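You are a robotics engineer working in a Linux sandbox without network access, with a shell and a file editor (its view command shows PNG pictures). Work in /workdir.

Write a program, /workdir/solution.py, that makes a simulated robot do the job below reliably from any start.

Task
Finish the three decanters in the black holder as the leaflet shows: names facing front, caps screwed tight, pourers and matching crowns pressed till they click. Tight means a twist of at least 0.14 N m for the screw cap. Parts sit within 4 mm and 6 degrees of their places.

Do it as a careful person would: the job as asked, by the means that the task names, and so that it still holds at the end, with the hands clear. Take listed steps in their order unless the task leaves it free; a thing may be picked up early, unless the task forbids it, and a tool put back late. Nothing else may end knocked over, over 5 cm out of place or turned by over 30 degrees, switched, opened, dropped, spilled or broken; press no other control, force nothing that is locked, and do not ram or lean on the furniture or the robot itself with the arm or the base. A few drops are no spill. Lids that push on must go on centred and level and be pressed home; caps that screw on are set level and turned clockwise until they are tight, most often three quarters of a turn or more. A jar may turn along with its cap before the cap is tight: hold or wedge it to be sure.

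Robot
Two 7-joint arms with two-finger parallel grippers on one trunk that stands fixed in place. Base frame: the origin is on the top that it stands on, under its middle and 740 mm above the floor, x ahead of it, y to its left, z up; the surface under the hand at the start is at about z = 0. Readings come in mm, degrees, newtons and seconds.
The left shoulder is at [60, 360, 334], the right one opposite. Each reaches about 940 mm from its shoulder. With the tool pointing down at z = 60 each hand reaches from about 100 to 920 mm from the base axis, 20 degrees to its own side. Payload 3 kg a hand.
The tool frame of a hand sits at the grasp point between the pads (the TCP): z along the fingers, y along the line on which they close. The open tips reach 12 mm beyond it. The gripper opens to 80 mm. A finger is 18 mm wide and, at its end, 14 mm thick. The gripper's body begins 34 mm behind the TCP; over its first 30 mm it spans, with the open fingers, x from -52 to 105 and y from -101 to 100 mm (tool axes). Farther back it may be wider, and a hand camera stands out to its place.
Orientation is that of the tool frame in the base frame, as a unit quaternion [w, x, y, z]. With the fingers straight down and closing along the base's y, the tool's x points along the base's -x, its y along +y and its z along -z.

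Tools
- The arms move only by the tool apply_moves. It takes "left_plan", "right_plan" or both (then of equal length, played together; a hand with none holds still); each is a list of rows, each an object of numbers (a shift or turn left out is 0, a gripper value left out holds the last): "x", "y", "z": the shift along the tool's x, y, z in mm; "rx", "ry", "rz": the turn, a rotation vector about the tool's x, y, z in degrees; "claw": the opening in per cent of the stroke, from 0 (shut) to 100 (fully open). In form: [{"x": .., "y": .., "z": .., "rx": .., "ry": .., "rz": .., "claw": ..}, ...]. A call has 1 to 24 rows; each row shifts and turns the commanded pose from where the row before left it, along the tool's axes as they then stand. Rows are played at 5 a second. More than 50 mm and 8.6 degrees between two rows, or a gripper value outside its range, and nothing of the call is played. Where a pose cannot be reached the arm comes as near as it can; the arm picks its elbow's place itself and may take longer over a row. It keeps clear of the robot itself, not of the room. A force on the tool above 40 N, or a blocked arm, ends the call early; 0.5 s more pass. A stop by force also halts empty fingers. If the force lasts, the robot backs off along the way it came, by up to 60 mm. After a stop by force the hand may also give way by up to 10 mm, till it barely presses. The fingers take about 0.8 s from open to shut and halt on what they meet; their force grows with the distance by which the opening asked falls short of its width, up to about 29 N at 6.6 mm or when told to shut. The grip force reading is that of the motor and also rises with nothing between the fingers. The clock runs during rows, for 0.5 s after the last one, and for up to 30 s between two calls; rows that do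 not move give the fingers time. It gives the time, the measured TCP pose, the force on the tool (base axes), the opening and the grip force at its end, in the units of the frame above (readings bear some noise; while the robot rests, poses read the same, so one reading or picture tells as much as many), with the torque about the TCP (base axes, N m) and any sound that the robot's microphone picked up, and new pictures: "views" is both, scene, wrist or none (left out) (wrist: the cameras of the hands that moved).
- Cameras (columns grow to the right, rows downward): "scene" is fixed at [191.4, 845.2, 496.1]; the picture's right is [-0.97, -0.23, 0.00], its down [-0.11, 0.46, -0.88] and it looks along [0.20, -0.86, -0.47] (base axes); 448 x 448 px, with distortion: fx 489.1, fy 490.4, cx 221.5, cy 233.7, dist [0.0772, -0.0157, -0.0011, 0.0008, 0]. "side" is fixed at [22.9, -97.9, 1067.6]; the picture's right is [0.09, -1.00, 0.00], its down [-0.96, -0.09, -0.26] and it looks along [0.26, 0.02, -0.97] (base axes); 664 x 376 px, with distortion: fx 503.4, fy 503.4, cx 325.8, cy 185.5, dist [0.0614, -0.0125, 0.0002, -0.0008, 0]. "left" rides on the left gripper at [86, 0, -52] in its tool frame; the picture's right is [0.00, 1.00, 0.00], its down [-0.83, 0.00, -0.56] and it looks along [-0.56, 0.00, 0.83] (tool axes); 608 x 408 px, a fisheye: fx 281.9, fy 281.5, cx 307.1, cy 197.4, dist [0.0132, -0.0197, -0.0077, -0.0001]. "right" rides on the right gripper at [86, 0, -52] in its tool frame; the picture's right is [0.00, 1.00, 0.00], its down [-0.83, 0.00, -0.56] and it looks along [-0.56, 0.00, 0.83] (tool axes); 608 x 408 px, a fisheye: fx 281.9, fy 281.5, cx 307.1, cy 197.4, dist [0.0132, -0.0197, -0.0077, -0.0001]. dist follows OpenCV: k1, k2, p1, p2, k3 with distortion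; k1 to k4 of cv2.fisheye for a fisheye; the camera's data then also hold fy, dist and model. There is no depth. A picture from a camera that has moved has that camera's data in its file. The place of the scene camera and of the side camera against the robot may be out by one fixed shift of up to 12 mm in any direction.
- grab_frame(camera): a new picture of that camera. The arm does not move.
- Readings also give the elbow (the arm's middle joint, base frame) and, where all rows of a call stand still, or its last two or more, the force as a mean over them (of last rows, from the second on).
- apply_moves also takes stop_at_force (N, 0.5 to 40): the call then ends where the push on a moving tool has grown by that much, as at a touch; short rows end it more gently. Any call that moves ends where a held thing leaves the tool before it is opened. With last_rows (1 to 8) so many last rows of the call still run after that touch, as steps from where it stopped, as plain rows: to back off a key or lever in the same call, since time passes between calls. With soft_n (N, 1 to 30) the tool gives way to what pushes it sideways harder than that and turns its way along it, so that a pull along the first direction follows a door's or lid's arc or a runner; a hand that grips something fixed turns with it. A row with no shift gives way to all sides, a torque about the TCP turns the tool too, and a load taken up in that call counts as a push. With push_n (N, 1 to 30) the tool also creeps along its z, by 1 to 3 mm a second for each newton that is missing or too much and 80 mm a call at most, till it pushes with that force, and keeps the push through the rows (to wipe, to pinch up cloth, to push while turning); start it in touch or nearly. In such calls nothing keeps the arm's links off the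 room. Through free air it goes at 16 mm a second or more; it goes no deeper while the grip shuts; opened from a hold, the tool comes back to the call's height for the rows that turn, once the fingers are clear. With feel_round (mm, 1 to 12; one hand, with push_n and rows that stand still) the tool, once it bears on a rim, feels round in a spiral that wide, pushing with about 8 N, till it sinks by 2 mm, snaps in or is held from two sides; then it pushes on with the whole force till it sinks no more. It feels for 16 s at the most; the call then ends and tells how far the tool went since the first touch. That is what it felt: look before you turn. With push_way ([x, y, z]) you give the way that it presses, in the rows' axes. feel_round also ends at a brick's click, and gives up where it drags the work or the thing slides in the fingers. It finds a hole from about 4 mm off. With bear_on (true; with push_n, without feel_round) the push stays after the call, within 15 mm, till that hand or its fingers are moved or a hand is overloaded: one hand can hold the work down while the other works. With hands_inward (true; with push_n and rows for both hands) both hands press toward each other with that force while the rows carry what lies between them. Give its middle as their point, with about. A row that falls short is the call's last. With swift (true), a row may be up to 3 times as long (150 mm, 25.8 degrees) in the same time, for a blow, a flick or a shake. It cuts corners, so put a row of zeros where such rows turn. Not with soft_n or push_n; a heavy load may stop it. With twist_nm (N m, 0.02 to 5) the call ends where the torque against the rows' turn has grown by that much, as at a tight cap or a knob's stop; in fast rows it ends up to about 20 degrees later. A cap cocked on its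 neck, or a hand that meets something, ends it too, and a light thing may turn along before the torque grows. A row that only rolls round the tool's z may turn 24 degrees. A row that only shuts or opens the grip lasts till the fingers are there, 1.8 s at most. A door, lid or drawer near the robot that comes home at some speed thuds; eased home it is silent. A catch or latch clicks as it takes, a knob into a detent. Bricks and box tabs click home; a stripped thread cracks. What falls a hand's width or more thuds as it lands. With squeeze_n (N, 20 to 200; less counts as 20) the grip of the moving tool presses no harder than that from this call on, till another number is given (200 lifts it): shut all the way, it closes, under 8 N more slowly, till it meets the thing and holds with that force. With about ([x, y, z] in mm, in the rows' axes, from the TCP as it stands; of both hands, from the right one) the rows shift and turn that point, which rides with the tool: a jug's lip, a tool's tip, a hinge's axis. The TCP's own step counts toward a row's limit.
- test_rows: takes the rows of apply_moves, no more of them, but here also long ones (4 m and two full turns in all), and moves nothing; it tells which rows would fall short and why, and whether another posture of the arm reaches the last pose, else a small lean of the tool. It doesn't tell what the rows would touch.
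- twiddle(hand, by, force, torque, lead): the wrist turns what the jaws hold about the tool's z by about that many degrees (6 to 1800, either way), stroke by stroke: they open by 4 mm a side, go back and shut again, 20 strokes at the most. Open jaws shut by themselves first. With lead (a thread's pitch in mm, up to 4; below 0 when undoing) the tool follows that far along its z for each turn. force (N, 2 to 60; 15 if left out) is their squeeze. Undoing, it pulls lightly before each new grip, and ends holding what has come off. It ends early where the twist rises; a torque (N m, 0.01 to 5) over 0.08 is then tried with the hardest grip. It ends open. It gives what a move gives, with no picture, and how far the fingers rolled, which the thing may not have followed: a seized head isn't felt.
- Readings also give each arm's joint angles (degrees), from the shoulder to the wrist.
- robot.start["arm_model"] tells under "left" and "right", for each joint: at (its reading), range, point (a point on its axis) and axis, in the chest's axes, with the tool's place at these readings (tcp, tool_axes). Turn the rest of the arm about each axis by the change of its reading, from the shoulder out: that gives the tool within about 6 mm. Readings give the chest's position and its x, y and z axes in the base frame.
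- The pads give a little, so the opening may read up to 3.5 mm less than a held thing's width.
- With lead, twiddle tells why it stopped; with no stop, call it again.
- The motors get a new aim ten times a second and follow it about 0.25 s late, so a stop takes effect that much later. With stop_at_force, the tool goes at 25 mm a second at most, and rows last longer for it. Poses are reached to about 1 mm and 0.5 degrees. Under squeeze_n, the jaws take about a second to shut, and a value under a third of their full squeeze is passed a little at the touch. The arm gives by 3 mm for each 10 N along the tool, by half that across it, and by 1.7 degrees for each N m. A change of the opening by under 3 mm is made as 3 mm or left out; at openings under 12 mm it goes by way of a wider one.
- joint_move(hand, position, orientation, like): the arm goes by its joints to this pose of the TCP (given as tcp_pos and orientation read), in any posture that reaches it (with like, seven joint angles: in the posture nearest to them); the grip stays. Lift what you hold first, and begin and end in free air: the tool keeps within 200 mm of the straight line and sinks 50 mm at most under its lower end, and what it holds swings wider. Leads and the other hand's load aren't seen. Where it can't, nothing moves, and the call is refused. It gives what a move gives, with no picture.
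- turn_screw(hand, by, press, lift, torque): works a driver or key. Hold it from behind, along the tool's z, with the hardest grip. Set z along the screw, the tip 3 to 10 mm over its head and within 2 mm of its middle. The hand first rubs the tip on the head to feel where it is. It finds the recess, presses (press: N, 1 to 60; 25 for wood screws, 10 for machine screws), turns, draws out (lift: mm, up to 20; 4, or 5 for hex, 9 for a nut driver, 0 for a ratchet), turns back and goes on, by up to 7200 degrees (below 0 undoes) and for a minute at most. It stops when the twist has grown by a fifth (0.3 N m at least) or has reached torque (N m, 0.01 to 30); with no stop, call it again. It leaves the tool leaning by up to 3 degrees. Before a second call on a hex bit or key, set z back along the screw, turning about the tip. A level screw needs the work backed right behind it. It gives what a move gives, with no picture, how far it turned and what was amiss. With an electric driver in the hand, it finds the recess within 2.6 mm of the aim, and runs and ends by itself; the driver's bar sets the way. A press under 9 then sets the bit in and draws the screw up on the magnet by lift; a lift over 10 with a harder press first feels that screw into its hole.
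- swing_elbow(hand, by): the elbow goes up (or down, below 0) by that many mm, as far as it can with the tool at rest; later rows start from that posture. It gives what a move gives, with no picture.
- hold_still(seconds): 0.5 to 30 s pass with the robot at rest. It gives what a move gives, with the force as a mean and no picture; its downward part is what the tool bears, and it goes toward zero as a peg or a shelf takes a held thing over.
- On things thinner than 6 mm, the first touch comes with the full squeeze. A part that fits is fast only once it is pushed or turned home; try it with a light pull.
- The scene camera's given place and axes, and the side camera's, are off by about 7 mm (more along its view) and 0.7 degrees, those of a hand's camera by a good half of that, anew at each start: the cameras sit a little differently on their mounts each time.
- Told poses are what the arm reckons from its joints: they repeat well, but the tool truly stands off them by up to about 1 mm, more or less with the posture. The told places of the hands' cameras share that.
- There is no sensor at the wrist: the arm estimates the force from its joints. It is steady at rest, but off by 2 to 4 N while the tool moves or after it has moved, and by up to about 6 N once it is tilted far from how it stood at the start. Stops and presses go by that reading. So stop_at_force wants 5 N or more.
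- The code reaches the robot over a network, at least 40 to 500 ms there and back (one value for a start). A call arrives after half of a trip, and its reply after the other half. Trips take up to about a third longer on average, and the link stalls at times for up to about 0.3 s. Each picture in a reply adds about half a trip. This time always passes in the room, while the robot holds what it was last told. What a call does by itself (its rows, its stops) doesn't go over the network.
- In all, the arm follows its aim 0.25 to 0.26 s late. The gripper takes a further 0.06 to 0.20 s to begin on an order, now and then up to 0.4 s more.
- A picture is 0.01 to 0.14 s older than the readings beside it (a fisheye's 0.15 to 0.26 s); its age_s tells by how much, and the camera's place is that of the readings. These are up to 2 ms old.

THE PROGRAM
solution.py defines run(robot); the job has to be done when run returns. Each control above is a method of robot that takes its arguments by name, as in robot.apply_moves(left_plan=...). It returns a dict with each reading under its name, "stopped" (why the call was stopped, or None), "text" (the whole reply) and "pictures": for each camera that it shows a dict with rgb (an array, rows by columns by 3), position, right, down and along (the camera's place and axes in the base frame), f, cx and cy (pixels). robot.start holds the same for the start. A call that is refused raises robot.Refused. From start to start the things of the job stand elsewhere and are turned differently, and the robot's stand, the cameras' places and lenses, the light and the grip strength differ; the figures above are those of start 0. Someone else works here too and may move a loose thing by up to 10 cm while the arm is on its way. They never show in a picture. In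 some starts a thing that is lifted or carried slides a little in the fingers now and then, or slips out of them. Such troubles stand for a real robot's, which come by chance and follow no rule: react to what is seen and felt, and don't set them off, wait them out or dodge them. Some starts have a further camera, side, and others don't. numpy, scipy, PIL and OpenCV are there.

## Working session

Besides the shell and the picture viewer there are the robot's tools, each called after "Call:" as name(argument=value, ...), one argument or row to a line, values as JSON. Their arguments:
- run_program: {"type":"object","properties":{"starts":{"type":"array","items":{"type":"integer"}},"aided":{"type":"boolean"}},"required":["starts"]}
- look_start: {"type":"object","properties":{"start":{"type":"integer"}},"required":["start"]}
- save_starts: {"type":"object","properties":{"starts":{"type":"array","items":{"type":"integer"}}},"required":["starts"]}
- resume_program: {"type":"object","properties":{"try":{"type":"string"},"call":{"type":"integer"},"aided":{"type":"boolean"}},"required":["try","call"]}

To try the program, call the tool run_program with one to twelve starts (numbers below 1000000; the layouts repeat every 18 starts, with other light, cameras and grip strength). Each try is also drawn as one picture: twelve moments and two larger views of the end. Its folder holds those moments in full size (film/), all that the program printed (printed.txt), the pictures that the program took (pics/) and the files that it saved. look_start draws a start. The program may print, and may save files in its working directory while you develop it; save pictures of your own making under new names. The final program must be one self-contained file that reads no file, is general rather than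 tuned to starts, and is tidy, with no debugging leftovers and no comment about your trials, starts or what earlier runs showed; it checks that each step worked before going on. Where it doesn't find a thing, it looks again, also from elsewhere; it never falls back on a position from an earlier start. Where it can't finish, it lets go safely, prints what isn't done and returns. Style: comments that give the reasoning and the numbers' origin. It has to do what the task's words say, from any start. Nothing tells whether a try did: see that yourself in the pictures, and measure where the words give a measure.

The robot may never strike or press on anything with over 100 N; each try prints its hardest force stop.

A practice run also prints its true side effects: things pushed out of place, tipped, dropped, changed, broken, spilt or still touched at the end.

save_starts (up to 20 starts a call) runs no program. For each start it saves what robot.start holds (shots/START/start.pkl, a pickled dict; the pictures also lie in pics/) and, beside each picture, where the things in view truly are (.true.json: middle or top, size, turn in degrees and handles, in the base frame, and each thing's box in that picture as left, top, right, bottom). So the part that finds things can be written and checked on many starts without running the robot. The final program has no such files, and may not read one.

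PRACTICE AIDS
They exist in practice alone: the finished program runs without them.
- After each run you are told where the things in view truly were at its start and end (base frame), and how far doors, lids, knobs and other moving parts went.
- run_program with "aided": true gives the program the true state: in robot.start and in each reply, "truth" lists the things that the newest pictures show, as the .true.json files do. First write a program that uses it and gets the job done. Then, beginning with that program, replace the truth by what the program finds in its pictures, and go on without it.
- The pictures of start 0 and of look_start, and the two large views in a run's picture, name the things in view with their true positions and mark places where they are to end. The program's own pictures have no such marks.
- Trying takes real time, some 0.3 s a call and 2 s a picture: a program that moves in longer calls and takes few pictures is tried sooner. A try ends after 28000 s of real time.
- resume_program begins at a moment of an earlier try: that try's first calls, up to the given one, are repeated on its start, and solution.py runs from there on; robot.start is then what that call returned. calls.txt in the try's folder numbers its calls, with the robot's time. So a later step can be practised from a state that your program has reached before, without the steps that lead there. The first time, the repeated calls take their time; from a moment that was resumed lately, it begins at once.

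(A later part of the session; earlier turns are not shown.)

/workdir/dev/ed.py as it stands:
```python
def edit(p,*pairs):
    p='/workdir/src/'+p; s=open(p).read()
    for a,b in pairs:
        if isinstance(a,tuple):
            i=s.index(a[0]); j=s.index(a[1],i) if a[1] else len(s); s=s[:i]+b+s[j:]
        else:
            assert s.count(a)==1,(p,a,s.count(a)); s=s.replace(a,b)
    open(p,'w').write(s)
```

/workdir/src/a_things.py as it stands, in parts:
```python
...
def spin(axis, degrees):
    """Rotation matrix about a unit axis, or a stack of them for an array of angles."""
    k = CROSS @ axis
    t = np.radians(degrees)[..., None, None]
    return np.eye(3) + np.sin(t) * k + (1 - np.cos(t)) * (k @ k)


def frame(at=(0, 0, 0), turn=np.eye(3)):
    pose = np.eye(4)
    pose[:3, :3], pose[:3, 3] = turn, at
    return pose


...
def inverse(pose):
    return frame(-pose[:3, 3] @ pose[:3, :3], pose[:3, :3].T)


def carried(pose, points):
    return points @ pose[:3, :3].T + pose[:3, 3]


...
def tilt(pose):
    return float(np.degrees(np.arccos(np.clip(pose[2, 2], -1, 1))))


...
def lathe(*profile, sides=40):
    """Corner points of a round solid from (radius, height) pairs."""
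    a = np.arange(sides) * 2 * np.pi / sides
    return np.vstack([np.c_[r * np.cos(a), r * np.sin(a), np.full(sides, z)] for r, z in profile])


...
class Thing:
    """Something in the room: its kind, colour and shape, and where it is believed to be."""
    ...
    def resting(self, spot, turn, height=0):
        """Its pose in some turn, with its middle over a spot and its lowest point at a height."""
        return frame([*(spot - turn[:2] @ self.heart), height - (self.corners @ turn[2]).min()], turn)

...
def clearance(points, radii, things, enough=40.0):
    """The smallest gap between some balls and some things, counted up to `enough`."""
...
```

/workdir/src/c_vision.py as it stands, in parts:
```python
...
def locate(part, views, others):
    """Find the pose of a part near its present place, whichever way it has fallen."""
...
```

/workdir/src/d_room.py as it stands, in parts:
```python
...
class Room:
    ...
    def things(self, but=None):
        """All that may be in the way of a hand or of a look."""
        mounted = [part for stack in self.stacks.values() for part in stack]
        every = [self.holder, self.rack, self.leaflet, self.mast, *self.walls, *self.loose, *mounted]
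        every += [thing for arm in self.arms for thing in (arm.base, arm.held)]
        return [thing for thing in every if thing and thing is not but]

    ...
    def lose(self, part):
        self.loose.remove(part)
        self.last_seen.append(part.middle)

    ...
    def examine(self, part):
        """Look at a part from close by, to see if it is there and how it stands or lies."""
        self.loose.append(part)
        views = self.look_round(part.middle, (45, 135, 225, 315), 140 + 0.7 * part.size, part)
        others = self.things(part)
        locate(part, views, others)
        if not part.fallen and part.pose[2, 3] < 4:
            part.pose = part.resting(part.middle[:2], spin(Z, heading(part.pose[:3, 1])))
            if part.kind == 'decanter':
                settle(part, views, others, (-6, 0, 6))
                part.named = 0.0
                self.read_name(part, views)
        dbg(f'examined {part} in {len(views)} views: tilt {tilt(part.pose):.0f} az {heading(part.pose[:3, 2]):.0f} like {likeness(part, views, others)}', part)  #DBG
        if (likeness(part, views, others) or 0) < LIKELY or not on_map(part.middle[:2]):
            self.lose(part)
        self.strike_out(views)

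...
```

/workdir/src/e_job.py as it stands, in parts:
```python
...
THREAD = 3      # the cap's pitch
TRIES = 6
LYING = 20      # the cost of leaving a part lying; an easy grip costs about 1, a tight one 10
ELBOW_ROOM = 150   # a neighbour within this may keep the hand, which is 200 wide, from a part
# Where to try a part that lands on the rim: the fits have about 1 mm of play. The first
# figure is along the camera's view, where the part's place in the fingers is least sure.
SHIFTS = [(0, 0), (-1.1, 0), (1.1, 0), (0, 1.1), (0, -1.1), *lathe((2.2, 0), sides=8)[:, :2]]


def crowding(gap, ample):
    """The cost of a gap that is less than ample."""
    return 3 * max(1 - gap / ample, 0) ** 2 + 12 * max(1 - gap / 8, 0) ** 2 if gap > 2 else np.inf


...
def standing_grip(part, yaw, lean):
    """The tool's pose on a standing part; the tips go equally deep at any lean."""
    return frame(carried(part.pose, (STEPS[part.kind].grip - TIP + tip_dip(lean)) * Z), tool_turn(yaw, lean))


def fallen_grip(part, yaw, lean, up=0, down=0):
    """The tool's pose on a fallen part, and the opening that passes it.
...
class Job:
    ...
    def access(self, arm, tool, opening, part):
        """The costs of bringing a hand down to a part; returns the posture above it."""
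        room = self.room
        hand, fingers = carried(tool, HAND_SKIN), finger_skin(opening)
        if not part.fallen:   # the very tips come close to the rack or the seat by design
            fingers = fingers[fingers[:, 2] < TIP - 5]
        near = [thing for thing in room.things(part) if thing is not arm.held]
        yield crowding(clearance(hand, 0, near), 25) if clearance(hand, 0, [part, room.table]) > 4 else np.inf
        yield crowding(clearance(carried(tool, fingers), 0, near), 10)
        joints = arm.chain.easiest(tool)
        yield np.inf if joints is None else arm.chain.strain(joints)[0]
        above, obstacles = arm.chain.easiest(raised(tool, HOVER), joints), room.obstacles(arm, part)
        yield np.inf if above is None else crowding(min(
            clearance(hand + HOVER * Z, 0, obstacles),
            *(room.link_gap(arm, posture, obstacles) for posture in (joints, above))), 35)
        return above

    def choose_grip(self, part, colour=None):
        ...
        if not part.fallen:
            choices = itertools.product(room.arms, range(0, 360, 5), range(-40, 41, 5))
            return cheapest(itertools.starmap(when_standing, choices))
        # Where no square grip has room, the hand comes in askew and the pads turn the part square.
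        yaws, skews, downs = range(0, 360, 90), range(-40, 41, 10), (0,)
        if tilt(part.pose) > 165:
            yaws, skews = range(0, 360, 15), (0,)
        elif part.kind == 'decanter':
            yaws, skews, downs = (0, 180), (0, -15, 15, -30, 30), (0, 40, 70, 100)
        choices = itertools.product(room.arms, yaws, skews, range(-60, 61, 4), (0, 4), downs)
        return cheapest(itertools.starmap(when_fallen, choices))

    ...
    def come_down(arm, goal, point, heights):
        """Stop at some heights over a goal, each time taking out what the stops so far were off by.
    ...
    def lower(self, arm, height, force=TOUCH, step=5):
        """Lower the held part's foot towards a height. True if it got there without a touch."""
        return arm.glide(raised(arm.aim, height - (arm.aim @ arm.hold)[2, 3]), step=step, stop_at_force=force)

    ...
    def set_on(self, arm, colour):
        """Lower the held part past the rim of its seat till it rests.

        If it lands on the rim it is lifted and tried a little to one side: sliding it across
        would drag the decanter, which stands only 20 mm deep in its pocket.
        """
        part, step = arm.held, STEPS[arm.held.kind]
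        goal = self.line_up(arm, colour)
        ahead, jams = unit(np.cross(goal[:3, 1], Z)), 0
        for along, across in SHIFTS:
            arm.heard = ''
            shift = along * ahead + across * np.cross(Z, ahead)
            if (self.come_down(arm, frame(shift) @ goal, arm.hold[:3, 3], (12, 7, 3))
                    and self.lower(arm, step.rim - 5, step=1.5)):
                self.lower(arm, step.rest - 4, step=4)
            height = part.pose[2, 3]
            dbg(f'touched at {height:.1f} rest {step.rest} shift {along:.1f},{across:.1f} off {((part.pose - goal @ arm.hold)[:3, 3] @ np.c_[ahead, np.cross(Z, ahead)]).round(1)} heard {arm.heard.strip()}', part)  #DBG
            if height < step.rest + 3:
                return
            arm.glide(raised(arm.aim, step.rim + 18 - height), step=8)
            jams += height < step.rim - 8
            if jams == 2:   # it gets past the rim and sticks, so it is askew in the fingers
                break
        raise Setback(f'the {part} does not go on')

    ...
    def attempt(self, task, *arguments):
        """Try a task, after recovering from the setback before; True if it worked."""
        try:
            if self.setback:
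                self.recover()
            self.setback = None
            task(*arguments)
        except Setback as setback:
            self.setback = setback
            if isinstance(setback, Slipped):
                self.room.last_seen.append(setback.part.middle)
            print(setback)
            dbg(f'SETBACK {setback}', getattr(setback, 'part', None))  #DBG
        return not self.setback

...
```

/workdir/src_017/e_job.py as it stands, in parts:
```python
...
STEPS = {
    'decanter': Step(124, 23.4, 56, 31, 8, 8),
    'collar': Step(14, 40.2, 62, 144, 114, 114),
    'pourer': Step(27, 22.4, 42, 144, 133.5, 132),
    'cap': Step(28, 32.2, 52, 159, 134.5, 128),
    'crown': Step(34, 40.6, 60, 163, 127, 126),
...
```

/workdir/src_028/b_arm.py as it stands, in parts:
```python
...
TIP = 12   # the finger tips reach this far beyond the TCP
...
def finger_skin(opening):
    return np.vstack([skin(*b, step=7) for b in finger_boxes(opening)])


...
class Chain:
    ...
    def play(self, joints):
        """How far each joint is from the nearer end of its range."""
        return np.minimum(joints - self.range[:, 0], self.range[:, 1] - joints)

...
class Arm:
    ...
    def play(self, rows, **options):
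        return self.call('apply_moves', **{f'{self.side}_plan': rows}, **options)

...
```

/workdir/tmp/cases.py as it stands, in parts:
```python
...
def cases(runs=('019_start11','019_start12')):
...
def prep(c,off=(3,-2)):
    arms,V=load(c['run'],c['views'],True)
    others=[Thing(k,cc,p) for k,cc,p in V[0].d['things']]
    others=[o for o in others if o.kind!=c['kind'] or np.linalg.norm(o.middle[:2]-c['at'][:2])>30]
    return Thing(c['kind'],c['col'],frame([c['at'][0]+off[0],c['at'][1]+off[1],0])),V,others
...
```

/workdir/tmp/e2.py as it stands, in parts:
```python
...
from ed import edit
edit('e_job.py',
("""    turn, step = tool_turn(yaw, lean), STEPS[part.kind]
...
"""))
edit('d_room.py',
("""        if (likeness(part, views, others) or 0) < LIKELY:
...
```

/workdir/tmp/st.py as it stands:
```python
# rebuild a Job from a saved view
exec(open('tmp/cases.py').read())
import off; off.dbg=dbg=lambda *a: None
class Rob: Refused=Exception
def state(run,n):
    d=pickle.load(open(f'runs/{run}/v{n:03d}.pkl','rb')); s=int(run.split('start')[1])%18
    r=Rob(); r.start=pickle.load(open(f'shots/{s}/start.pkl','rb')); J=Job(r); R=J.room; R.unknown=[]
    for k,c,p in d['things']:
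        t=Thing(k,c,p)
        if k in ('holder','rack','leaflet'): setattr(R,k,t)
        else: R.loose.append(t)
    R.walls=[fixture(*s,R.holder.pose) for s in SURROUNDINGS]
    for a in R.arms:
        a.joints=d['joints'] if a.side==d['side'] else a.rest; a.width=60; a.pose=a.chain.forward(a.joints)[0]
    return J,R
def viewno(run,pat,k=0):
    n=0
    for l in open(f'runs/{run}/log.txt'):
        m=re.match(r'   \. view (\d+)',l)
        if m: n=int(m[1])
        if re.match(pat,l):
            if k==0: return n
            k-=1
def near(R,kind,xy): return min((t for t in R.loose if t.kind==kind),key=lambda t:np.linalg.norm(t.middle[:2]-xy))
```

```bash
cd /workdir && cat > tmp/e3.py <<'E'
import sys; sys.path.insert(0,'dev')
from ed import edit
edit('e_job.py',
("TRIES = 6\n","TRIES = 10\n"),
("""# Where to try a part that lands on the rim: the fits have about 1 mm of play. The first
# figure is along the camera's view, where the part's place in the fingers is least sure.
SHIFTS = [(0, 0), (-1.1, 0), (1.1, 0), (0, 1.1), (0, -1.1), *lathe((2.2, 0), sides=8)[:, :2]]
""","""# Where to try a part that lands on the rim, as (along the camera's view, across it, turned).
# The fits have about 1 mm of play; a square decanter that is turned by 3 degrees uses it all up.
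NEARBY = [(0, 0), (-1.1, 0), (1.1, 0), (0, 1.1), (0, -1.1)]
ROUND_SHIFTS = [(*shift, 0) for shift in NEARBY] + list(lathe((2.2, 0), sides=8))
SQUARE_SHIFTS = [(*shift, 0) for shift in NEARBY] + [(*shift, turn) for shift in NEARBY for turn in (2.2, -2.2)]
"""),
("""        for along, across in SHIFTS:
            arm.heard = ''
            shift = along * ahead + across * np.cross(Z, ahead)
            if (self.come_down(arm, frame(shift) @ goal, arm.hold[:3, 3], (12, 7, 3))
                    and self.lower(arm, step.rim - 5, step=1.5)):
""","""        for along, across, turn in SQUARE_SHIFTS if part.kind == 'decanter' else ROUND_SHIFTS:
            arm.heard = ''
            tool = (frame(along * ahead + across * np.cross(Z, ahead)) @ goal
                    @ arm.hold @ frame(turn=spin(Z, turn)) @ inverse(arm.hold))
            if self.come_down(arm, tool, arm.hold[:3, 3], (12, 7, 3)) and self.lower(arm, step.rim - 5, step=1.5):
"""),
("shift {along:.1f},{across:.1f} off","shift {along:.1f},{across:.1f},{turn:.0f} off"),
("""        yield crowding(clearance(carried(tool, fingers), 0, near), 10)
""","""        fingers = carried(tool, fingers)
        yield crowding(clearance(fingers, 0, near), 10) if clearance(fingers, 0, [part]) > 2 else np.inf
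"""))
edit('d_room.py',
("""        others = self.things(part)
        locate(part, views, others)
""","""        others, expected = self.things(part), part.middle
        locate(part, views, others)
        if np.linalg.norm(part.middle - expected) > part.size / 2:   # once more, now centred on it
            locate(part, views, others)
"""))
E
python3 tmp/e3.py && cat > tmp/chkacc.py <<'E'
exec(open('tmp/st.py').read())
# finger clearance to the part itself for ordinary grips
for kind in STEPS:
    p=Thing(kind,'red',frame((400,0,0)))
    out=[]
    for lean in (-40,-20,0,20,40):
        f=finger_skin(STEPS[kind].opening); f=f[f[:,2]<TIP-5]
        out.append(min(round(clearance(carried(standing_grip(p,y,lean),f),0,[p]),1) for y in (0,20,45)))
    print(kind,out)
    for sl,roll in ((90,0),(90,20),(90,45),(68,0),(140,0),(180,0)):
        p.pose=p.resting((400,0),spin(Y,sl)@spin(Z,roll)); o=[]
        if roll and kind!='decanter' or kind=='decanter' and sl!=90: continue
        for yaw,down in ((0,0),(180,0),(90,0),(30,0),(0,40),(0,70),(30,70)):
            if down and kind!='decanter': continue
            t,op=fallen_grip(p,yaw,-30,0,down); o.append((yaw,down,round(op),round(clearance(carried(t,finger_skin(op)),0,[p]),1)))
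        print('   ',sl,roll,o)
c=[c for c in cases(['030_start11']) if c['views'][0]==127][0]
p,V,o=prep(c,(23,-14)); off.locate(p,V,o); print(tilt(p.pose),p.middle); off.locate(p,V,o); print(tilt(p.pose),p.middle)
E
python3 tmp/chkacc.py
```

```text
decanter [np.float64(7.0), np.float64(8.9), np.float64(8.7), np.float64(8.9), np.float64(7.0)]
    90 0 [(0, 0, 52, np.float64(4.5)), (180, 0, 52, np.float64(0.2)), (90, 0, 52, np.float64(-23.1)), (30, 0, 52, np.float64(-9.4)), (0, 40, 80, np.float64(14.2)), (0, 70, 80, np.float64(14.2)), (30, 70, 80, np.float64(-2.8))]
    90 20 [(0, 0, 52, np.float64(2.9)), (180, 0, 52, np.float64(-3.8)), (90, 0, 52, np.float64(-22.7)), (30, 0, 52, np.float64(-11.1)), (0, 40, 80, np.float64(8.7)), (0, 70, 80, np.float64(8.7)), (30, 70, 80, np.float64(-5.7))]
    90 45 [(0, 0, 52, np.float64(0.2)), (180, 0, 52, np.float64(-0.8)), (90, 0, 52, np.float64(-23.1)), (30, 0, 52, np.float64(-11.6)), (0, 40, 80, np.float64(6.2)), (0, 70, 80, np.float64(6.2)), (30, 70, 80, np.float64(-4.6))]
collar [np.float64(10.0), np.float64(9.9), np.float64(10.0), np.float64(9.9), np.float64(10.0)]
    90 0 [(0, 0, 57, np.float64(7.5)), (180, 0, 57, np.float64(7.5)), (90, 0, 27, np.float64(7.5)), (30, 0, 57, np.float64(7.1))]
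    68 0 [(0, 0, 57, np.float64(7.5)), (180, 0, 57, np.float64(7.5)), (90, 0, 41, np.float64(7.1)), (30, 0, 57, np.float64(7.0))]
    140 0 [(0, 0, 57, np.float64(7.5)), (180, 0, 57, np.float64(7.5)), (90, 0, 54, np.float64(7.4)), (30, 0, 58, np.float64(7.1))]
    180 0 [(0, 0, 57, np.float64(7.5)), (180, 0, 57, np.float64(7.5)), (90, 0, 57, np.float64(7.5)), (30, 0, 57, np.float64(7.0))]
pourer [np.float64(9.0), np.float64(9.0), np.float64(8.9), np.float64(9.0), np.float64(9.0)]
    90 0 [(0, 0, 39, np.float64(7.5)), (180, 0, 39, np.float64(7.5)), (90, 0, 41, np.float64(7.5)), (30, 0, 43, np.float64(6.1))]
    68 0 [(0, 0, 39, np.float64(7.5)), (180, 0, 39, np.float64(7.5)), (90, 0, 44, np.float64(7.1)), (30, 0, 42, np.float64(5.9))]
    140 0 [(0, 0, 39, np.float64(7.5)), (180, 0, 39, np.float64(7.5)), (90, 0, 44, np.float64(7.3)), (30, 0, 41, np.float64(6.6))]
    180 0 [(0, 0, 39, np.float64(7.5)), (180, 0, 39, np.float64(7.5)), (90, 0, 39, np.float64(7.5)), (30, 0, 39, np.float64(7.2))]
cap [np.float64(9.3), np.float64(9.3), np.float64(9.3), np.float64(9.3), np.float64(9.3)]
    90 0 [(0, 0, 48, np.float64(7.5)), (180, 0, 48, np.float64(7.5)), (90, 0, 50, np.float64(7.5)), (30, 0, 60, np.float64(5.9))]
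    68 0 [(0, 0, 48, np.float64(7.5)), (180, 0, 48, np.float64(7.5)), (90, 0, 59, np.float64(7.1)), (30, 0, 60, np.float64(5.7))]
    140 0 [(0, 0, 48, np.float64(7.5)), (180, 0, 48, np.float64(7.5)), (90, 0, 62, np.float64(7.0)), (30, 0, 57, np.float64(6.9))]
    180 0 [(0, 0, 48, np.float64(7.5)), (180, 0, 48, np.float64(7.5)), (90, 0, 48, np.float64(7.5)), (30, 0, 48, np.float64(7.2))]
crown [np.float64(9.1), np.float64(9.0), np.float64(9.1), np.float64(9.0), np.float64(9.1)]
    90 0 [(0, 0, 57, np.float64(7.5)), (180, 0, 57, np.float64(7.5)), (90, 0, 62, np.float64(7.5)), (30, 0, 72, np.float64(5.0))]
    68 0 [(0, 0, 57, np.float64(7.5)), (180, 0, 57, np.float64(7.5)), (90, 0, 71, np.float64(5.6)), (30, 0, 71, np.float64(5.3))]
    140 0 [(0, 0, 57, np.float64(7.5)), (180, 0, 57, np.float64(7.5)), (90, 0, 74, np.float64(6.2)), (30, 0, 68, np.float64(6.8))]
    180 0 [(0, 0, 57, np.float64(7.5)), (180, 0, 57, np.float64(7.5)), (90, 0, 57, np.float64(7.5)), (30, 0, 57, np.float64(7.0))]
0.0 [ 401.30632132 -114.80032268   13.1       ]
68.64362371008409 [ 401.4603033  -115.99314304   11.70190823]
```

```bash
cd /workdir && cat > tmp/e4.py <<'E'
import sys; sys.path.insert(0,'dev')
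from ed import edit
edit('e_job.py',
("""        yield crowding(clearance(fingers, 0, near), 10) if clearance(fingers, 0, [part]) > 2 else np.inf
""","""        passes = clearance(fingers, 0, [part]) > -1   # the fingers' boxes are 1 mm too large
        yield crowding(clearance(fingers, 0, near), 10) if passes else np.inf
"""),
("(0, -15, 15, -30, 30)","(0, -15, 15)"))
E
python3 tmp/e4.py; python3 build.py; grep -n "SETBACK\|examined\|put down\|^pick\|DROP" runs/030_start52/log.txt | sed -E 's/\.[0-9]+([], ])/\1/g' | cut -c1-150 | sed -n 18,45p; grep -n -B2 -A2 "refused" runs/030_start28/log.txt runs/030_start52/log.txt runs/029_start44/log.txt | cut -c1-220
```

```text
1784 lines
369:pick collar right yaw 180 lean -0 tilt 0 opening 62 | at [403, -67, 6] true [405, -67, 6] yaw 45 tilt 0
406:pick pourer left yaw -150 lean 10 tilt 0 opening 42 | at [244, -316, 15] true [245, -315, 15] yaw -90 tilt 0
443:pick pourer left yaw 30 lean -20 tilt 0 opening 42 | at [243, -371, 15] true [245, -370, 15] yaw -90 tilt 0
478:pick pourer left yaw 40 lean -25 tilt 0 opening 42 | at [243, -426, 15] true [245, -425, 15] yaw -90 tilt 0
492:DROP pourer from [ 246. -425.  101.]
495:SETBACK the pourer has slipped out of the fingers | at [245, -425, 101] true [245, -425, 15] yaw -90 tilt 0
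512:pick pourer left yaw 40 lean -25 tilt 0 opening 42 | at [243, -426, 15] true [245, -425, 15] yaw -90 tilt 0
526:DROP pourer from [ 245. -425.   86.]
529:SETBACK the pourer has slipped out of the fingers | at [244, -424, 86] true [198, -425, 13] yaw -86 tilt 180
554:examined pourer in 2 views: tilt 44 az -99 like 0 | at [197, -424, 14] true [198, -425, 13] yaw -86 tilt 180
556:pick pourer right yaw 171 lean 16 tilt 44 opening 44 | at [197, -424, 14] true [198, -425, 13] yaw -86 tilt 180
574:put down pourer at [423. 361.  15.] yaw -120 lean -36 tilt 64
578:SETBACK joint_move was refused: it found no way there; nothing moved
581:put down pourer at [378. 361.  15.] yaw -120 lean -36 tilt 64
583:SETBACK joint_move was refused: it found no way there; nothing moved
586:put down pourer at [378. 406.  15.] yaw -120 lean -36 tilt 64
612:examined pourer in 4 views: tilt 140 az 56 like 0 | at [382, 414, 13] true [383, 414, 14] yaw -21 tilt 139
614:pick pourer left yaw 56 lean -32 tilt 140 opening 39 | at [382, 414, 13] true [383, 414, 14] yaw -21 tilt 139
627:put down pourer at [515. 409.  17.] yaw 30 lean 15 tilt 93
647:examined pourer in 4 views: tilt 91 az 30 like 0 | at [514, 408, 11] true [514, 408, 12] yaw -58 tilt 90
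649:pick pourer left yaw -150 lean 28 tilt 91 opening 39 | at [514, 408, 11] true [514, 408, 12] yaw -58 tilt 90
663:put down pourer at [477. 413.  21.] yaw 30 lean -51 tilt 12
684:examined pourer in 4 views: tilt 0 az 0 like 0 | at [472, 412, 13] true [472, 412, 13] yaw 116 tilt 0
686:pick pourer left yaw 5 lean -10 tilt 0 opening 42 | at [472, 412, 13] true [472, 412, 13] yaw 116 tilt 0
699:DROP pourer from [473. 413.  72.]
702:SETBACK the pourer has slipped out of the fingers | at [472, 412, 72] true [493, 336, 11] yaw 131 tilt 68
727:examined pourer in 4 views: tilt 68 az 107 like 0 | at [493, 336, 11] true [493, 336, 11] yaw 131 tilt 68
729:pick pourer left yaw -73 lean 24 tilt 68 opening 39 | at [493, 336, 11] true [493, 336, 11] yaw 131 tilt 68
runs/030_start28/log.txt-464-   cheapest 0.39
runs/030_start28/log.txt-465-pick collar left yaw -120 lean 5 tilt 0 opening 62 | at [171.1, -243.6, 6.0] true [171.0, -243.0, 6.0] yaw 61.0 tilt 0
runs/030_start28/log.txt:466:SETBACK joint_move was refused: it found no way there; nothing moved
runs/030_start28/log.txt-467-   . #431 741 l apply 4x{y:0.1,z:-9.9}  at [211.4, -202.8, 195.8] j [73, 16, 2, 119, -1, 45, -60] F [-0.9, -0.1, -0.2] T [-0.09, -0.07, 0.06] w 62.3  
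runs/030_start28/log.txt-468-   cheapest 0.44
--
runs/030_start52/log.txt-576-   . #516 982 r joint   at [343.2, -453.2, 86.7] j [-34, 16, 39, 154, 116, -27, -30] F [-1.7, -2.0, -0.4] T [-0.04, -0.24, 0.07] w 22.3  
runs/030_start52/log.txt-577-   . #517 984 r joint   at [503.4, -319.7, 98.1] j [-3, 20, 26, 148, 76, -24, -79] F [1.5, -1.9, 0.7] T [0.17, 0.23, 0.18] w 22.3  
runs/030_start52/log.txt:578:SETBACK joint_move was refused: it found no way there; nothing moved
runs/030_start52/log.txt-579-   . #518 986 r apply 4x{x:-3.3,y:-2.4,z:-9.1,rx:0.1,rz:0.1}  at [503.1, -319.4, 137.6] j [-3, 14, 27, 142, 104, -22, -106] F [-0.1, -0.8, -0.4] T [0.12, 0.04, 0.18] w 22.3  
runs/030_start52/log.txt-580-   cheapest 27.15
runs/030_start52/log.txt-581-put down pourer at [378. 361.  15.] yaw -120 lean -36 tilt 64
runs/030_start52/log.txt-582-   . #519 998 r joint   at [574.7, -154.9, 171.7] j [14, 17, 21, 137, 70, -17, -133] F [-0.4, -2.0, 0.3] T [0.23, -0.11, 0.2] w 22.3  
runs/030_start52/log.txt:583:SETBACK joint_move was refused: it found no way there; nothing moved
runs/030_start52/log.txt-584-   . #520 1000 r apply 5x{x:-1.0,y:-4.5,z:-6.7}  at [575.0, -154.7, 212.2] j [73, 12, -41, 141, 58, -4, -116] F [-0.2, -1.7, -1.5] T [0.1, -0.1, 0.19] w 22.3  
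runs/030_start52/log.txt-585-   cheapest 26.60
--
runs/029_start44/log.txt-192-   . #180 333 r joint   at [253.7, 247.3, 123.9] j [51, 37, 23, 99, -9, 55, -46] F [0.3, -2.3, 0.5] T [0.34, -0.01, -0.07] w 56.3  
runs/029_start44/log.txt-193-   . #181 336 r joint   at [223.7, 211.4, 106.1] j [45, 37, 32, 106, -24, 57, -119] F [-0.6, 0.0, 0.7] T [0.2, -0.03, 0.0] w 56.3  
runs/029_start44/log.txt:194:SETBACK joint_move was refused: it found no way there; nothing moved
runs/029_start44/log.txt-195-   . #182 337 r apply 4x{x:-1.2,y:1.8,z:-9.7}  at [223.6, 211.0, 145.8] j [44, 33, 34, 106, -22, 61, -120] F [1.1, -0.3, -0.4] T [0.23, 0.17, 0.0] w 56.3  
runs/029_start44/log.txt-196-   cheapest 0.35
```

```bash
cd /workdir && cat > tmp/e5.py <<'E'
import sys; sys.path.insert(0,'dev')
from ed import edit
edit('d_room.py',
("""        others, expected = self.things(part), part.middle
""","""        if not views:
            self.lose(part)
            return
        others, expected = self.things(part), part.middle
"""))
edit('e_job.py',
("""        except Setback as setback:
""","""        except (Setback, ValueError, cv2.error) as setback:   # the latter: a picture showed too little
"""))
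E
python3 tmp/e5.py; rm -f src/zz_test.py; python3 build.py; cp -r src src_031
```

```text
1755 lines
```

Call:
run_program(
  starts=[57,65,67,68,69,70,71,72],
  aided=true,
)

```text
start 57: the program ran to its end; ended at 1100 s after 584 calls; force stops 0; side effects: none; picture: runs/031_start57/film.png
truly, at the start (base frame, mm): red decanter middle [275.0, 476.0, 68.0], turned 93.0 degrees; neck collar middle [403.0, 340.0, 6.0], turned -177.0 degrees; blue decanter middle [175.0, 235.0, 68.0], turned -15.0 degrees; neck collar middle [437.0, 51.0, 6.0], turned -180.0 degrees; green decanter middle [483.0, 259.0, 68.0], turned -116.0 degrees; neck collar middle [448.0, -38.0, 6.0], turned 169.0 degrees; pourer middle [245.0, -215.0, 15.0], turned -90.0 degrees; screw cap middle [320.0, -215.0, 18.0], turned 71.0 degrees; red crown middle [398.0, -266.0, 24.0], turned -93.0 degrees; pourer middle [245.0, -270.0, 15.0], turned -90.0 degrees; screw cap middle [341.0, -279.0, 18.0], turned -84.0 degrees; blue crown middle [498.0, -328.0, 24.0], turned 115.0 degrees; pourer middle [245.0, -325.0, 15.0], turned -90.0 degrees; screw cap middle [418.0, -333.0, 18.0], turned -127.0 degrees; green crown middle [430.0, -132.0, 24.0], turned -92.0 degrees; decanter leaflet middle [608.0, -14.0, 133.0], turned -89.0 degrees
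truly, at the end (base frame, mm): red decanter middle [295.0, 170.0, 76.0], turned -89.0 degrees; neck collar middle [295.0, -51.0, 120.0], turned 34.0 degrees; blue decanter middle [295.0, 60.0, 76.0], turned -92.0 degrees; neck collar middle [295.0, 61.0, 120.0], turned -121.0 degrees; green decanter middle [295.0, -50.0, 76.0], turned -88.0 degrees; neck collar middle [296.0, 171.0, 120.0], turned -99.0 degrees; pourer middle [295.0, -50.0, 145.0], turned 61.0 degrees; screw cap middle [295.0, -50.0, 145.0], turned -18.0 degrees; red crown middle [295.0, 170.0, 150.0], turned -2.0 degrees; pourer middle [295.0, 60.0, 145.0], turned 149.0 degrees; screw cap middle [295.0, 170.0, 145.0], turned 59.0 degrees; blue crown middle [295.0, 60.0, 150.0], turned -65.0 degrees; pourer middle [295.0, 170.0, 145.0], turned -179.0 degrees; screw cap middle [295.0, 60.0, 145.0], turned 21.0 degrees; green crown middle [295.0, -50.0, 150.0], turned 28.0 degrees
the fingers closed on 0.0 mm, which is not the cap
done

start 65: the program ran to its end; ended at 994 s after 510 calls; force stops 0; side effects: none; picture: runs/031_start65/film.png
truly, at the start (base frame, mm): red decanter middle [481.0, 305.0, 68.0], turned -57.0 degrees; neck collar middle [424.0, 64.0, 6.0], turned -130.0 degrees; blue decanter middle [195.0, 176.0, 68.0], turned -59.0 degrees; neck collar middle [180.0, 43.0, 6.0], turned 23.0 degrees; green decanter middle [323.0, 204.0, 68.0], turned -105.0 degrees; neck collar middle [446.0, -189.0, 6.0], turned 15.0 degrees; pourer middle [245.0, -315.0, 15.0], turned -90.0 degrees; screw cap middle [334.0, -315.0, 18.0], turned -121.0 degrees; red crown middle [498.0, -343.0, 24.0], turned -89.0 degrees; pourer middle [245.0, -370.0, 15.0],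 turned -90.0 degrees; screw cap middle [339.0, -394.0, 18.0], turned -114.0 degrees; blue crown middle [438.0, -381.0, 24.0], turned -97.0 degrees; pourer middle [245.0, -425.0, 15.0], turned -90.0 degrees; screw cap middle [298.0, -509.0, 18.0], turned -171.0 degrees; green crown middle [432.0, -303.0, 24.0], turned -82.0 degrees; decanter leaflet middle [597.0, 41.0, 133.0], turned -90.0 degrees
truly, at the end (base frame, mm): red decanter middle [295.0, 70.0, 76.0], turned -89.0 degrees; neck collar middle [296.0, -150.0, 120.0], turned 83.0 degrees; blue decanter middle [295.0, -40.0, 76.0], turned -89.0 degrees; neck collar middle [295.0, -41.0, 120.0], turned 145.0 degrees; green decanter middle [295.0, -150.0, 76.0], turned -89.0 degrees; neck collar middle [294.0, 69.0, 120.0], turned 108.0 degrees; pourer middle [295.0, -150.0, 145.0], turned -29.0 degrees; screw cap middle [295.0, -150.0, 145.0], turned 151.0 degrees; red crown middle [295.0, 70.0, 150.0], turned -29.0 degrees; pourer middle [295.0, -40.0, 145.0], turned 151.0 degrees; screw cap middle [295.0, -40.0, 145.0], turned 7.0 degrees; blue crown middle [295.0, -40.0, 150.0], turned -7.0 degrees; pourer middle [295.0, 70.0, 145.0], turned 122.0 degrees; screw cap middle [295.0, 70.0, 145.0], turned -50.0 degrees; green crown middle [295.0, -150.0, 150.0], turned 38.0 degrees
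done

start 67: the program ran to its end; ended at 1060 s after 516 calls; force stops 0; side effects: none; picture: runs/031_start67/film.png
truly, at the start (base frame, mm): red decanter middle [323.0, 309.0, 68.0], turned -41.0 degrees; neck collar middle [504.0, 259.0, 6.0], turned 17.0 degrees; blue decanter middle [288.0, 210.0, 68.0], turned -39.0 degrees; neck collar middle [409.0, 99.0, 6.0], turned 89.0 degrees; green decanter middle [380.0, 198.0, 68.0], turned -102.0 degrees; neck collar middle [424.0, -2.0, 6.0], turned -169.0 degrees; pourer middle [245.0, -315.0, 15.0], turned -90.0 degrees; screw cap middle [426.0, -274.0, 18.0], turned -91.0 degrees; red crown middle [463.0, -348.0, 24.0], turned -107.0 degrees; pourer middle [245.0, -370.0, 15.0], turned -90.0 degrees; screw cap middle [356.0, -382.0, 18.0], turned -116.0 degrees; blue crown middle [437.0, -433.0, 24.0], turned 30.0 degrees; pourer middle [245.0, -425.0, 15.0], turned -90.0 degrees; screw cap middle [277.0, -494.0, 18.0], turned -97.0 degrees; green crown middle [425.0, -138.0, 24.0], turned -99.0 degrees; decanter leaflet middle [606.0, -51.0, 133.0], turned -96.0 degrees
truly, at the end (base frame, mm): red decanter middle [295.0, 70.0, 76.0], turned 91.0 degrees; neck collar middle [295.0, -151.0, 120.0], turned -164.0 degrees; blue decanter middle [295.0, -40.0, 76.0], turned -89.0 degrees; neck collar middle [294.0, -41.0, 120.0], turned 179.0 degrees; green decanter middle [295.0, -150.0, 76.0], turned -90.0 degrees; neck collar middle [294.0, 70.0, 120.0], turned 102.0 degrees; pourer middle [295.0, -150.0, 145.0], turned -31.0 degrees; screw cap middle [295.0, -150.0, 145.0], turned 178.0 degrees; red crown middle [295.0, 70.0, 150.0], turned 13.0 degrees; pourer middle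 [295.0, -40.0, 145.0], turned 150.0 degrees; screw cap middle [295.0, -40.0, 145.0], turned -176.0 degrees; blue crown middle [295.0, -40.0, 150.0], turned -180.0 degrees; pourer middle [295.0, 70.0, 145.0], turned 122.0 degrees; screw cap middle [295.0, 70.0, 145.0], turned 23.0 degrees; green crown middle [295.0, -150.0, 150.0], turned -69.0 degrees
done

start 68: the program ran to its end; ended at 1163 s after 482 calls; force stops 0; side effects: none; picture: runs/031_start68/film.png
truly, at the start (base frame, mm): red decanter middle [363.0, 442.0, 68.0], turned 168.0 degrees; neck collar middle [342.0, 339.0, 6.0], turned -47.0 degrees; blue decanter middle [138.0, 196.0, 68.0], turned 1.0 degrees; neck collar middle [533.0, -187.0, 6.0], turned 109.0 degrees; green decanter middle [412.0, 251.0, 68.0], turned -96.0 degrees; neck collar middle [403.0, 147.0, 6.0], turned 59.0 degrees; pourer middle [245.0, -215.0, 15.0], turned -90.0 degrees; screw cap middle [325.0, -199.0, 18.0], turned -95.0 degrees; red crown middle [420.0, -255.0, 24.0], turned -90.0 degrees; pourer middle [245.0, -270.0, 15.0], turned -90.0 degrees; screw cap middle [334.0, -259.0, 18.0], turned 144.0 degrees; blue crown middle [448.0, -371.0, 24.0], turned -76.0 degrees; pourer middle [245.0, -325.0, 15.0], turned -90.0 degrees; screw cap middle [342.0, -346.0, 18.0], turned -35.0 degrees; green crown middle [410.0, -186.0, 24.0], turned -108.0 degrees; decanter leaflet middle [598.0, 120.0, 133.0], turned -97.0 degrees
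truly, at the end (base frame, mm): red decanter middle [295.0, 170.0, 76.0], turned -89.0 degrees; neck collar middle [295.0, -50.0, 120.0], turned -165.0 degrees; blue decanter middle [295.0, 60.0, 76.0], turned -89.0 degrees; neck collar middle [295.0, 171.0, 120.0], turned 172.0 degrees; green decanter middle [295.0, -50.0, 76.0], turned -88.0 degrees; neck collar middle [295.0, 59.0, 120.0], turned 1.0 degrees; pourer middle [295.0, -50.0, 145.0], turned -89.0 degrees; screw cap middle [295.0, -50.0, 145.0], turned -154.0 degrees; red crown middle [295.0, 170.0, 150.0], turned 1.0 degrees; pourer middle [295.0, 60.0, 145.0], turned 152.0 degrees; screw cap middle [295.0, 60.0, 145.0], turned 175.0 degrees; blue crown middle [295.0, 60.0, 150.0], turned 44.0 degrees; pourer middle [295.0, 170.0, 145.0], turned -148.0 degrees; screw cap middle [295.0, 170.0, 145.0], turned -154.0 degrees; green crown middle [295.0, -50.0, 150.0], turned -168.0 degrees
done

start 69: the program ran to its end; ended at 1125 s after 568 calls; force stops 0; side effects: none; picture: runs/031_start69/film.png
truly, at the start (base frame, mm): red decanter middle [437.0, 379.0, 68.0], turned -60.0 degrees; neck collar middle [430.0, 117.0, 6.0], turned -57.0 degrees; blue decanter middle [214.0, 361.0, 68.0], turned 16.0 degrees; neck collar middle [167.0, -99.0, 6.0], turned 66.0 degrees; green decanter middle [306.0, 358.0, 68.0], turned -14.0 degrees; neck collar middle [455.0, -1.0, 6.0], turned 40.0 degrees; pourer middle [245.0, -215.0, 15.0], turned -90.0 degrees; screw cap middle [373.0, -173.0, 18.0], turned 104.0 degrees; red crown middle [498.0, -270.0, 24.0], turned -54.0 degrees; pourer middle [245.0, -270.0, 15.0], turned -90.0 degrees; screw cap middle [340.0, -261.0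, 18.0], turned -83.0 degrees; blue crown middle [398.0, -319.0, 24.0], turned 76.0 degrees; pourer middle [245.0, -325.0, 15.0], turned -90.0 degrees; screw cap middle [318.0, -350.0, 18.0], turned -106.0 degrees; green crown middle [472.0, -104.0, 24.0], turned -156.0 degrees; decanter leaflet middle [623.0, 51.0, 133.0], turned -89.0 degrees
truly, at the end (base frame, mm): red decanter middle [295.0, 170.0, 76.0], turned 91.0 degrees; neck collar middle [295.0, -51.0, 120.0], turned 33.0 degrees; blue decanter middle [295.0, 60.0, 76.0], turned 92.0 degrees; neck collar middle [296.0, 171.0, 120.0], turned 30.0 degrees; green decanter middle [295.0, -50.0, 76.0], turned 92.0 degrees; neck collar middle [294.0, 60.0, 120.0], turned -168.0 degrees; pourer middle [295.0, -50.0, 145.0], turned 29.0 degrees; screw cap middle [295.0, -50.0, 145.0], turned -166.0 degrees; red crown middle [295.0, 170.0, 150.0], turned -25.0 degrees; pourer middle [295.0, 60.0, 145.0], turned 152.0 degrees; screw cap middle [295.0, 60.0, 145.0], turned 69.0 degrees; blue crown middle [295.0, 60.0, 150.0], turned -164.0 degrees; pourer middle [295.0, 170.0, 145.0], turned 152.0 degrees; screw cap middle [295.0, 170.0, 145.0], turned 46.0 degrees; green crown middle [295.0, -50.0, 150.0], turned 114.0 degrees
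the collar does not go on
done

start 70: the program ran to its end; ended at 1215 s after 548 calls; force stops 0; side effects: none; picture: runs/031_start70/film.png
truly, at the start (base frame, mm): red decanter middle [371.0, 308.0, 68.0], turned -60.0 degrees; neck collar middle [525.0, 312.0, 6.0], turned 90.0 degrees; blue decanter middle [140.0, 209.0, 68.0], turned -12.0 degrees; neck collar middle [172.0, 116.0, 6.0], turned 147.0 degrees; green decanter middle [431.0, 145.0, 68.0], turned -92.0 degrees; neck collar middle [402.0, -69.0, 6.0], turned 44.0 degrees; pourer middle [245.0, -315.0, 15.0], turned -90.0 degrees; screw cap middle [375.0, -211.0, 18.0], turned -95.0 degrees; red crown middle [505.0, -292.0, 24.0], turned 151.0 degrees; pourer middle [245.0, -370.0, 15.0], turned -90.0 degrees; screw cap middle [333.0, -381.0, 18.0], turned -96.0 degrees; blue crown middle [486.0, -401.0, 24.0], turned -103.0 degrees; pourer middle [245.0, -425.0, 15.0], turned -90.0 degrees; screw cap middle [400.0, -450.0, 18.0], turned -83.0 degrees; green crown middle [395.0, -328.0, 24.0], turned -74.0 degrees; decanter leaflet middle [600.0, 10.0, 133.0], turned -86.0 degrees
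truly, at the end (base frame, mm): red decanter middle [295.0, 70.0, 76.0], turned -89.0 degrees; neck collar middle [296.0, -150.0, 120.0], turned 61.0 degrees; blue decanter middle [295.0, -40.0, 76.0], turned 92.0 degrees; neck collar middle [295.0, -40.0, 120.0], turned -121.0 degrees; green decanter middle [295.0, -150.0, 76.0], turned -89.0 degrees; neck collar middle [295.0, 70.0, 120.0], turned -45.0 degrees; pourer middle [295.0, -150.0, 145.0], turned -29.0 degrees; screw cap middle [295.0, -150.0, 145.0], turned 26.0 degrees; red crown middle [295.0, 70.0, 150.0], turned -29.0 degrees; pourer middle [295.0, -40.0, 145.0], turned 122.0 degrees; screw cap middle [295.0, -40.0, 145.0], turned -94.0 degrees; blue crown middle [295.0, -40.0, 150.0], turned 0.0 degrees; pourer middle [295.0, 70.0, 145.0], turned 123.0 degrees; screw cap middle [295.0, 70.0, 145.0], turned 38.0 degrees; green crown middle [295.0, -150.0, 150.0], turned 46.0 degrees
the blue crown has slipped out of the fingers
done

start 71: the program ran to its end; ended at 1057 s after 495 calls; force stops 0; side effects: none; picture: runs/031_start71/film.png
truly, at the start (base frame, mm): red decanter middle [488.0, 428.0, 68.0], turned -104.0 degrees; neck collar middle [191.0, 220.0, 6.0], turned 150.0 degrees; blue decanter middle [284.0, 341.0, 68.0], turned 139.0 degrees; neck collar middle [201.0, 138.0, 6.0], turned -37.0 degrees; green decanter middle [401.0, 314.0, 68.0], turned 93.0 degrees; neck collar middle [404.0, 174.0, 6.0], turned -58.0 degrees; pourer middle [245.0, -215.0, 15.0], turned -90.0 degrees; screw cap middle [318.0, -168.0, 18.0], turned -94.0 degrees; red crown middle [488.0, -230.0, 24.0], turned 175.0 degrees; pourer middle [245.0, -270.0, 15.0], turned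 -90.0 degrees; screw cap middle [400.0, -316.0, 18.0], turned 119.0 degrees; blue crown middle [538.0, -322.0, 24.0], turned -85.0 degrees; pourer middle [245.0, -325.0, 15.0], turned -90.0 degrees; screw cap middle [315.0, -366.0, 18.0], turned -57.0 degrees; green crown middle [411.0, -213.0, 24.0], turned -85.0 degrees; decanter leaflet middle [610.0, 91.0, 133.0], turned -86.0 degrees
truly, at the end (base frame, mm): red decanter middle [295.0, 170.0, 76.0], turned -89.0 degrees; neck collar middle [294.0, -49.0, 120.0], turned -88.0 degrees; blue decanter middle [295.0, 60.0, 76.0], turned -90.0 degrees; neck collar middle [295.0, 170.0, 120.0], turned 84.0 degrees; green decanter middle [295.0, -50.0, 76.0], turned -89.0 degrees; neck collar middle [294.0, 61.0, 120.0], turned -177.0 degrees; pourer middle [295.0, -50.0, 145.0], turned 31.0 degrees; screw cap middle [295.0, -50.0, 145.0], turned 56.0 degrees; red crown middle [295.0, 170.0, 150.0], turned 116.0 degrees; pourer middle [295.0, 60.0, 145.0], turned -149.0 degrees; screw cap middle [295.0, 60.0, 145.0], turned -31.0 degrees; blue crown middle [295.0, 60.0, 150.0], turned -145.0 degrees; pourer middle [295.0, 170.0, 145.0], turned -179.0 degrees; screw cap middle [295.0, 170.0, 145.0], turned 126.0 degrees; green crown middle [295.0, -50.0, 150.0], turned -175.0 degrees
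done

start 72: the program ran to its end; ended at 1151 s after 649 calls; force stops 0; side effects: none; picture: runs/031_start72/film.png
truly, at the start (base frame, mm): red decanter middle [372.0, 328.0, 68.0], turned -131.0 degrees; neck collar middle [374.0, 415.0, 6.0], turned 127.0 degrees; blue decanter middle [176.0, 243.0, 68.0], turned -12.0 degrees; neck collar middle [391.0, 21.0, 6.0], turned 74.0 degrees; green decanter middle [405.0, 116.0, 68.0], turned -102.0 degrees; neck collar middle [360.0, -102.0, 6.0], turned -38.0 degrees; pourer middle [245.0, -315.0, 15.0], turned -90.0 degrees; screw cap middle [369.0, -262.0, 18.0], turned -91.0 degrees; red crown middle [522.0, -319.0, 24.0], turned 18.0 degrees; pourer middle [245.0, -370.0, 15.0], turned -90.0 degrees; screw cap middle [353.0, -362.0, 18.0], turned -117.0 degrees; blue crown middle [430.0, -475.0, 24.0], turned -102.0 degrees; pourer middle [245.0, -425.0, 15.0], turned -90.0 degrees; screw cap middle [364.0, -455.0, 18.0], turned 25.0 degrees; green crown middle [470.0, -256.0, 24.0], turned -91.0 degrees; decanter leaflet middle [550.0, 49.0, 133.0], turned -89.0 degrees
truly, at the end (base frame, mm): red decanter middle [295.0, 70.0, 76.0], turned 92.0 degrees; neck collar middle [295.0, -151.0, 120.0], turned 8.0 degrees; blue decanter middle [295.0, -41.0, 76.0], turned 90.0 degrees; neck collar middle [294.0, -40.0, 120.0], turned -48.0 degrees; green decanter middle [295.0, -151.0, 76.0], turned -90.0 degrees; neck collar middle [294.0, 69.0, 120.0], turned -125.0 degrees; pourer middle [295.0, -151.0, 145.0], turned -179.0 degrees; screw cap middle [295.0, -151.0, 145.0], turned 179.0 degrees; red crown middle [295.0, 70.0, 150.0], turned 137.0 degrees; pourer middle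 [295.0, -41.0, 145.0], turned 120.0 degrees; screw cap middle [295.0, -41.0, 145.0], turned 33.0 degrees; blue crown middle [295.0, -41.0, 150.0], turned 6.0 degrees; pourer middle [295.0, 70.0, 145.0], turned 123.0 degrees; screw cap middle [295.0, 70.0, 145.0], turned 147.0 degrees; green crown middle [295.0, -151.0, 150.0], turned -121.0 degrees
the blue crown does not go on
done
```

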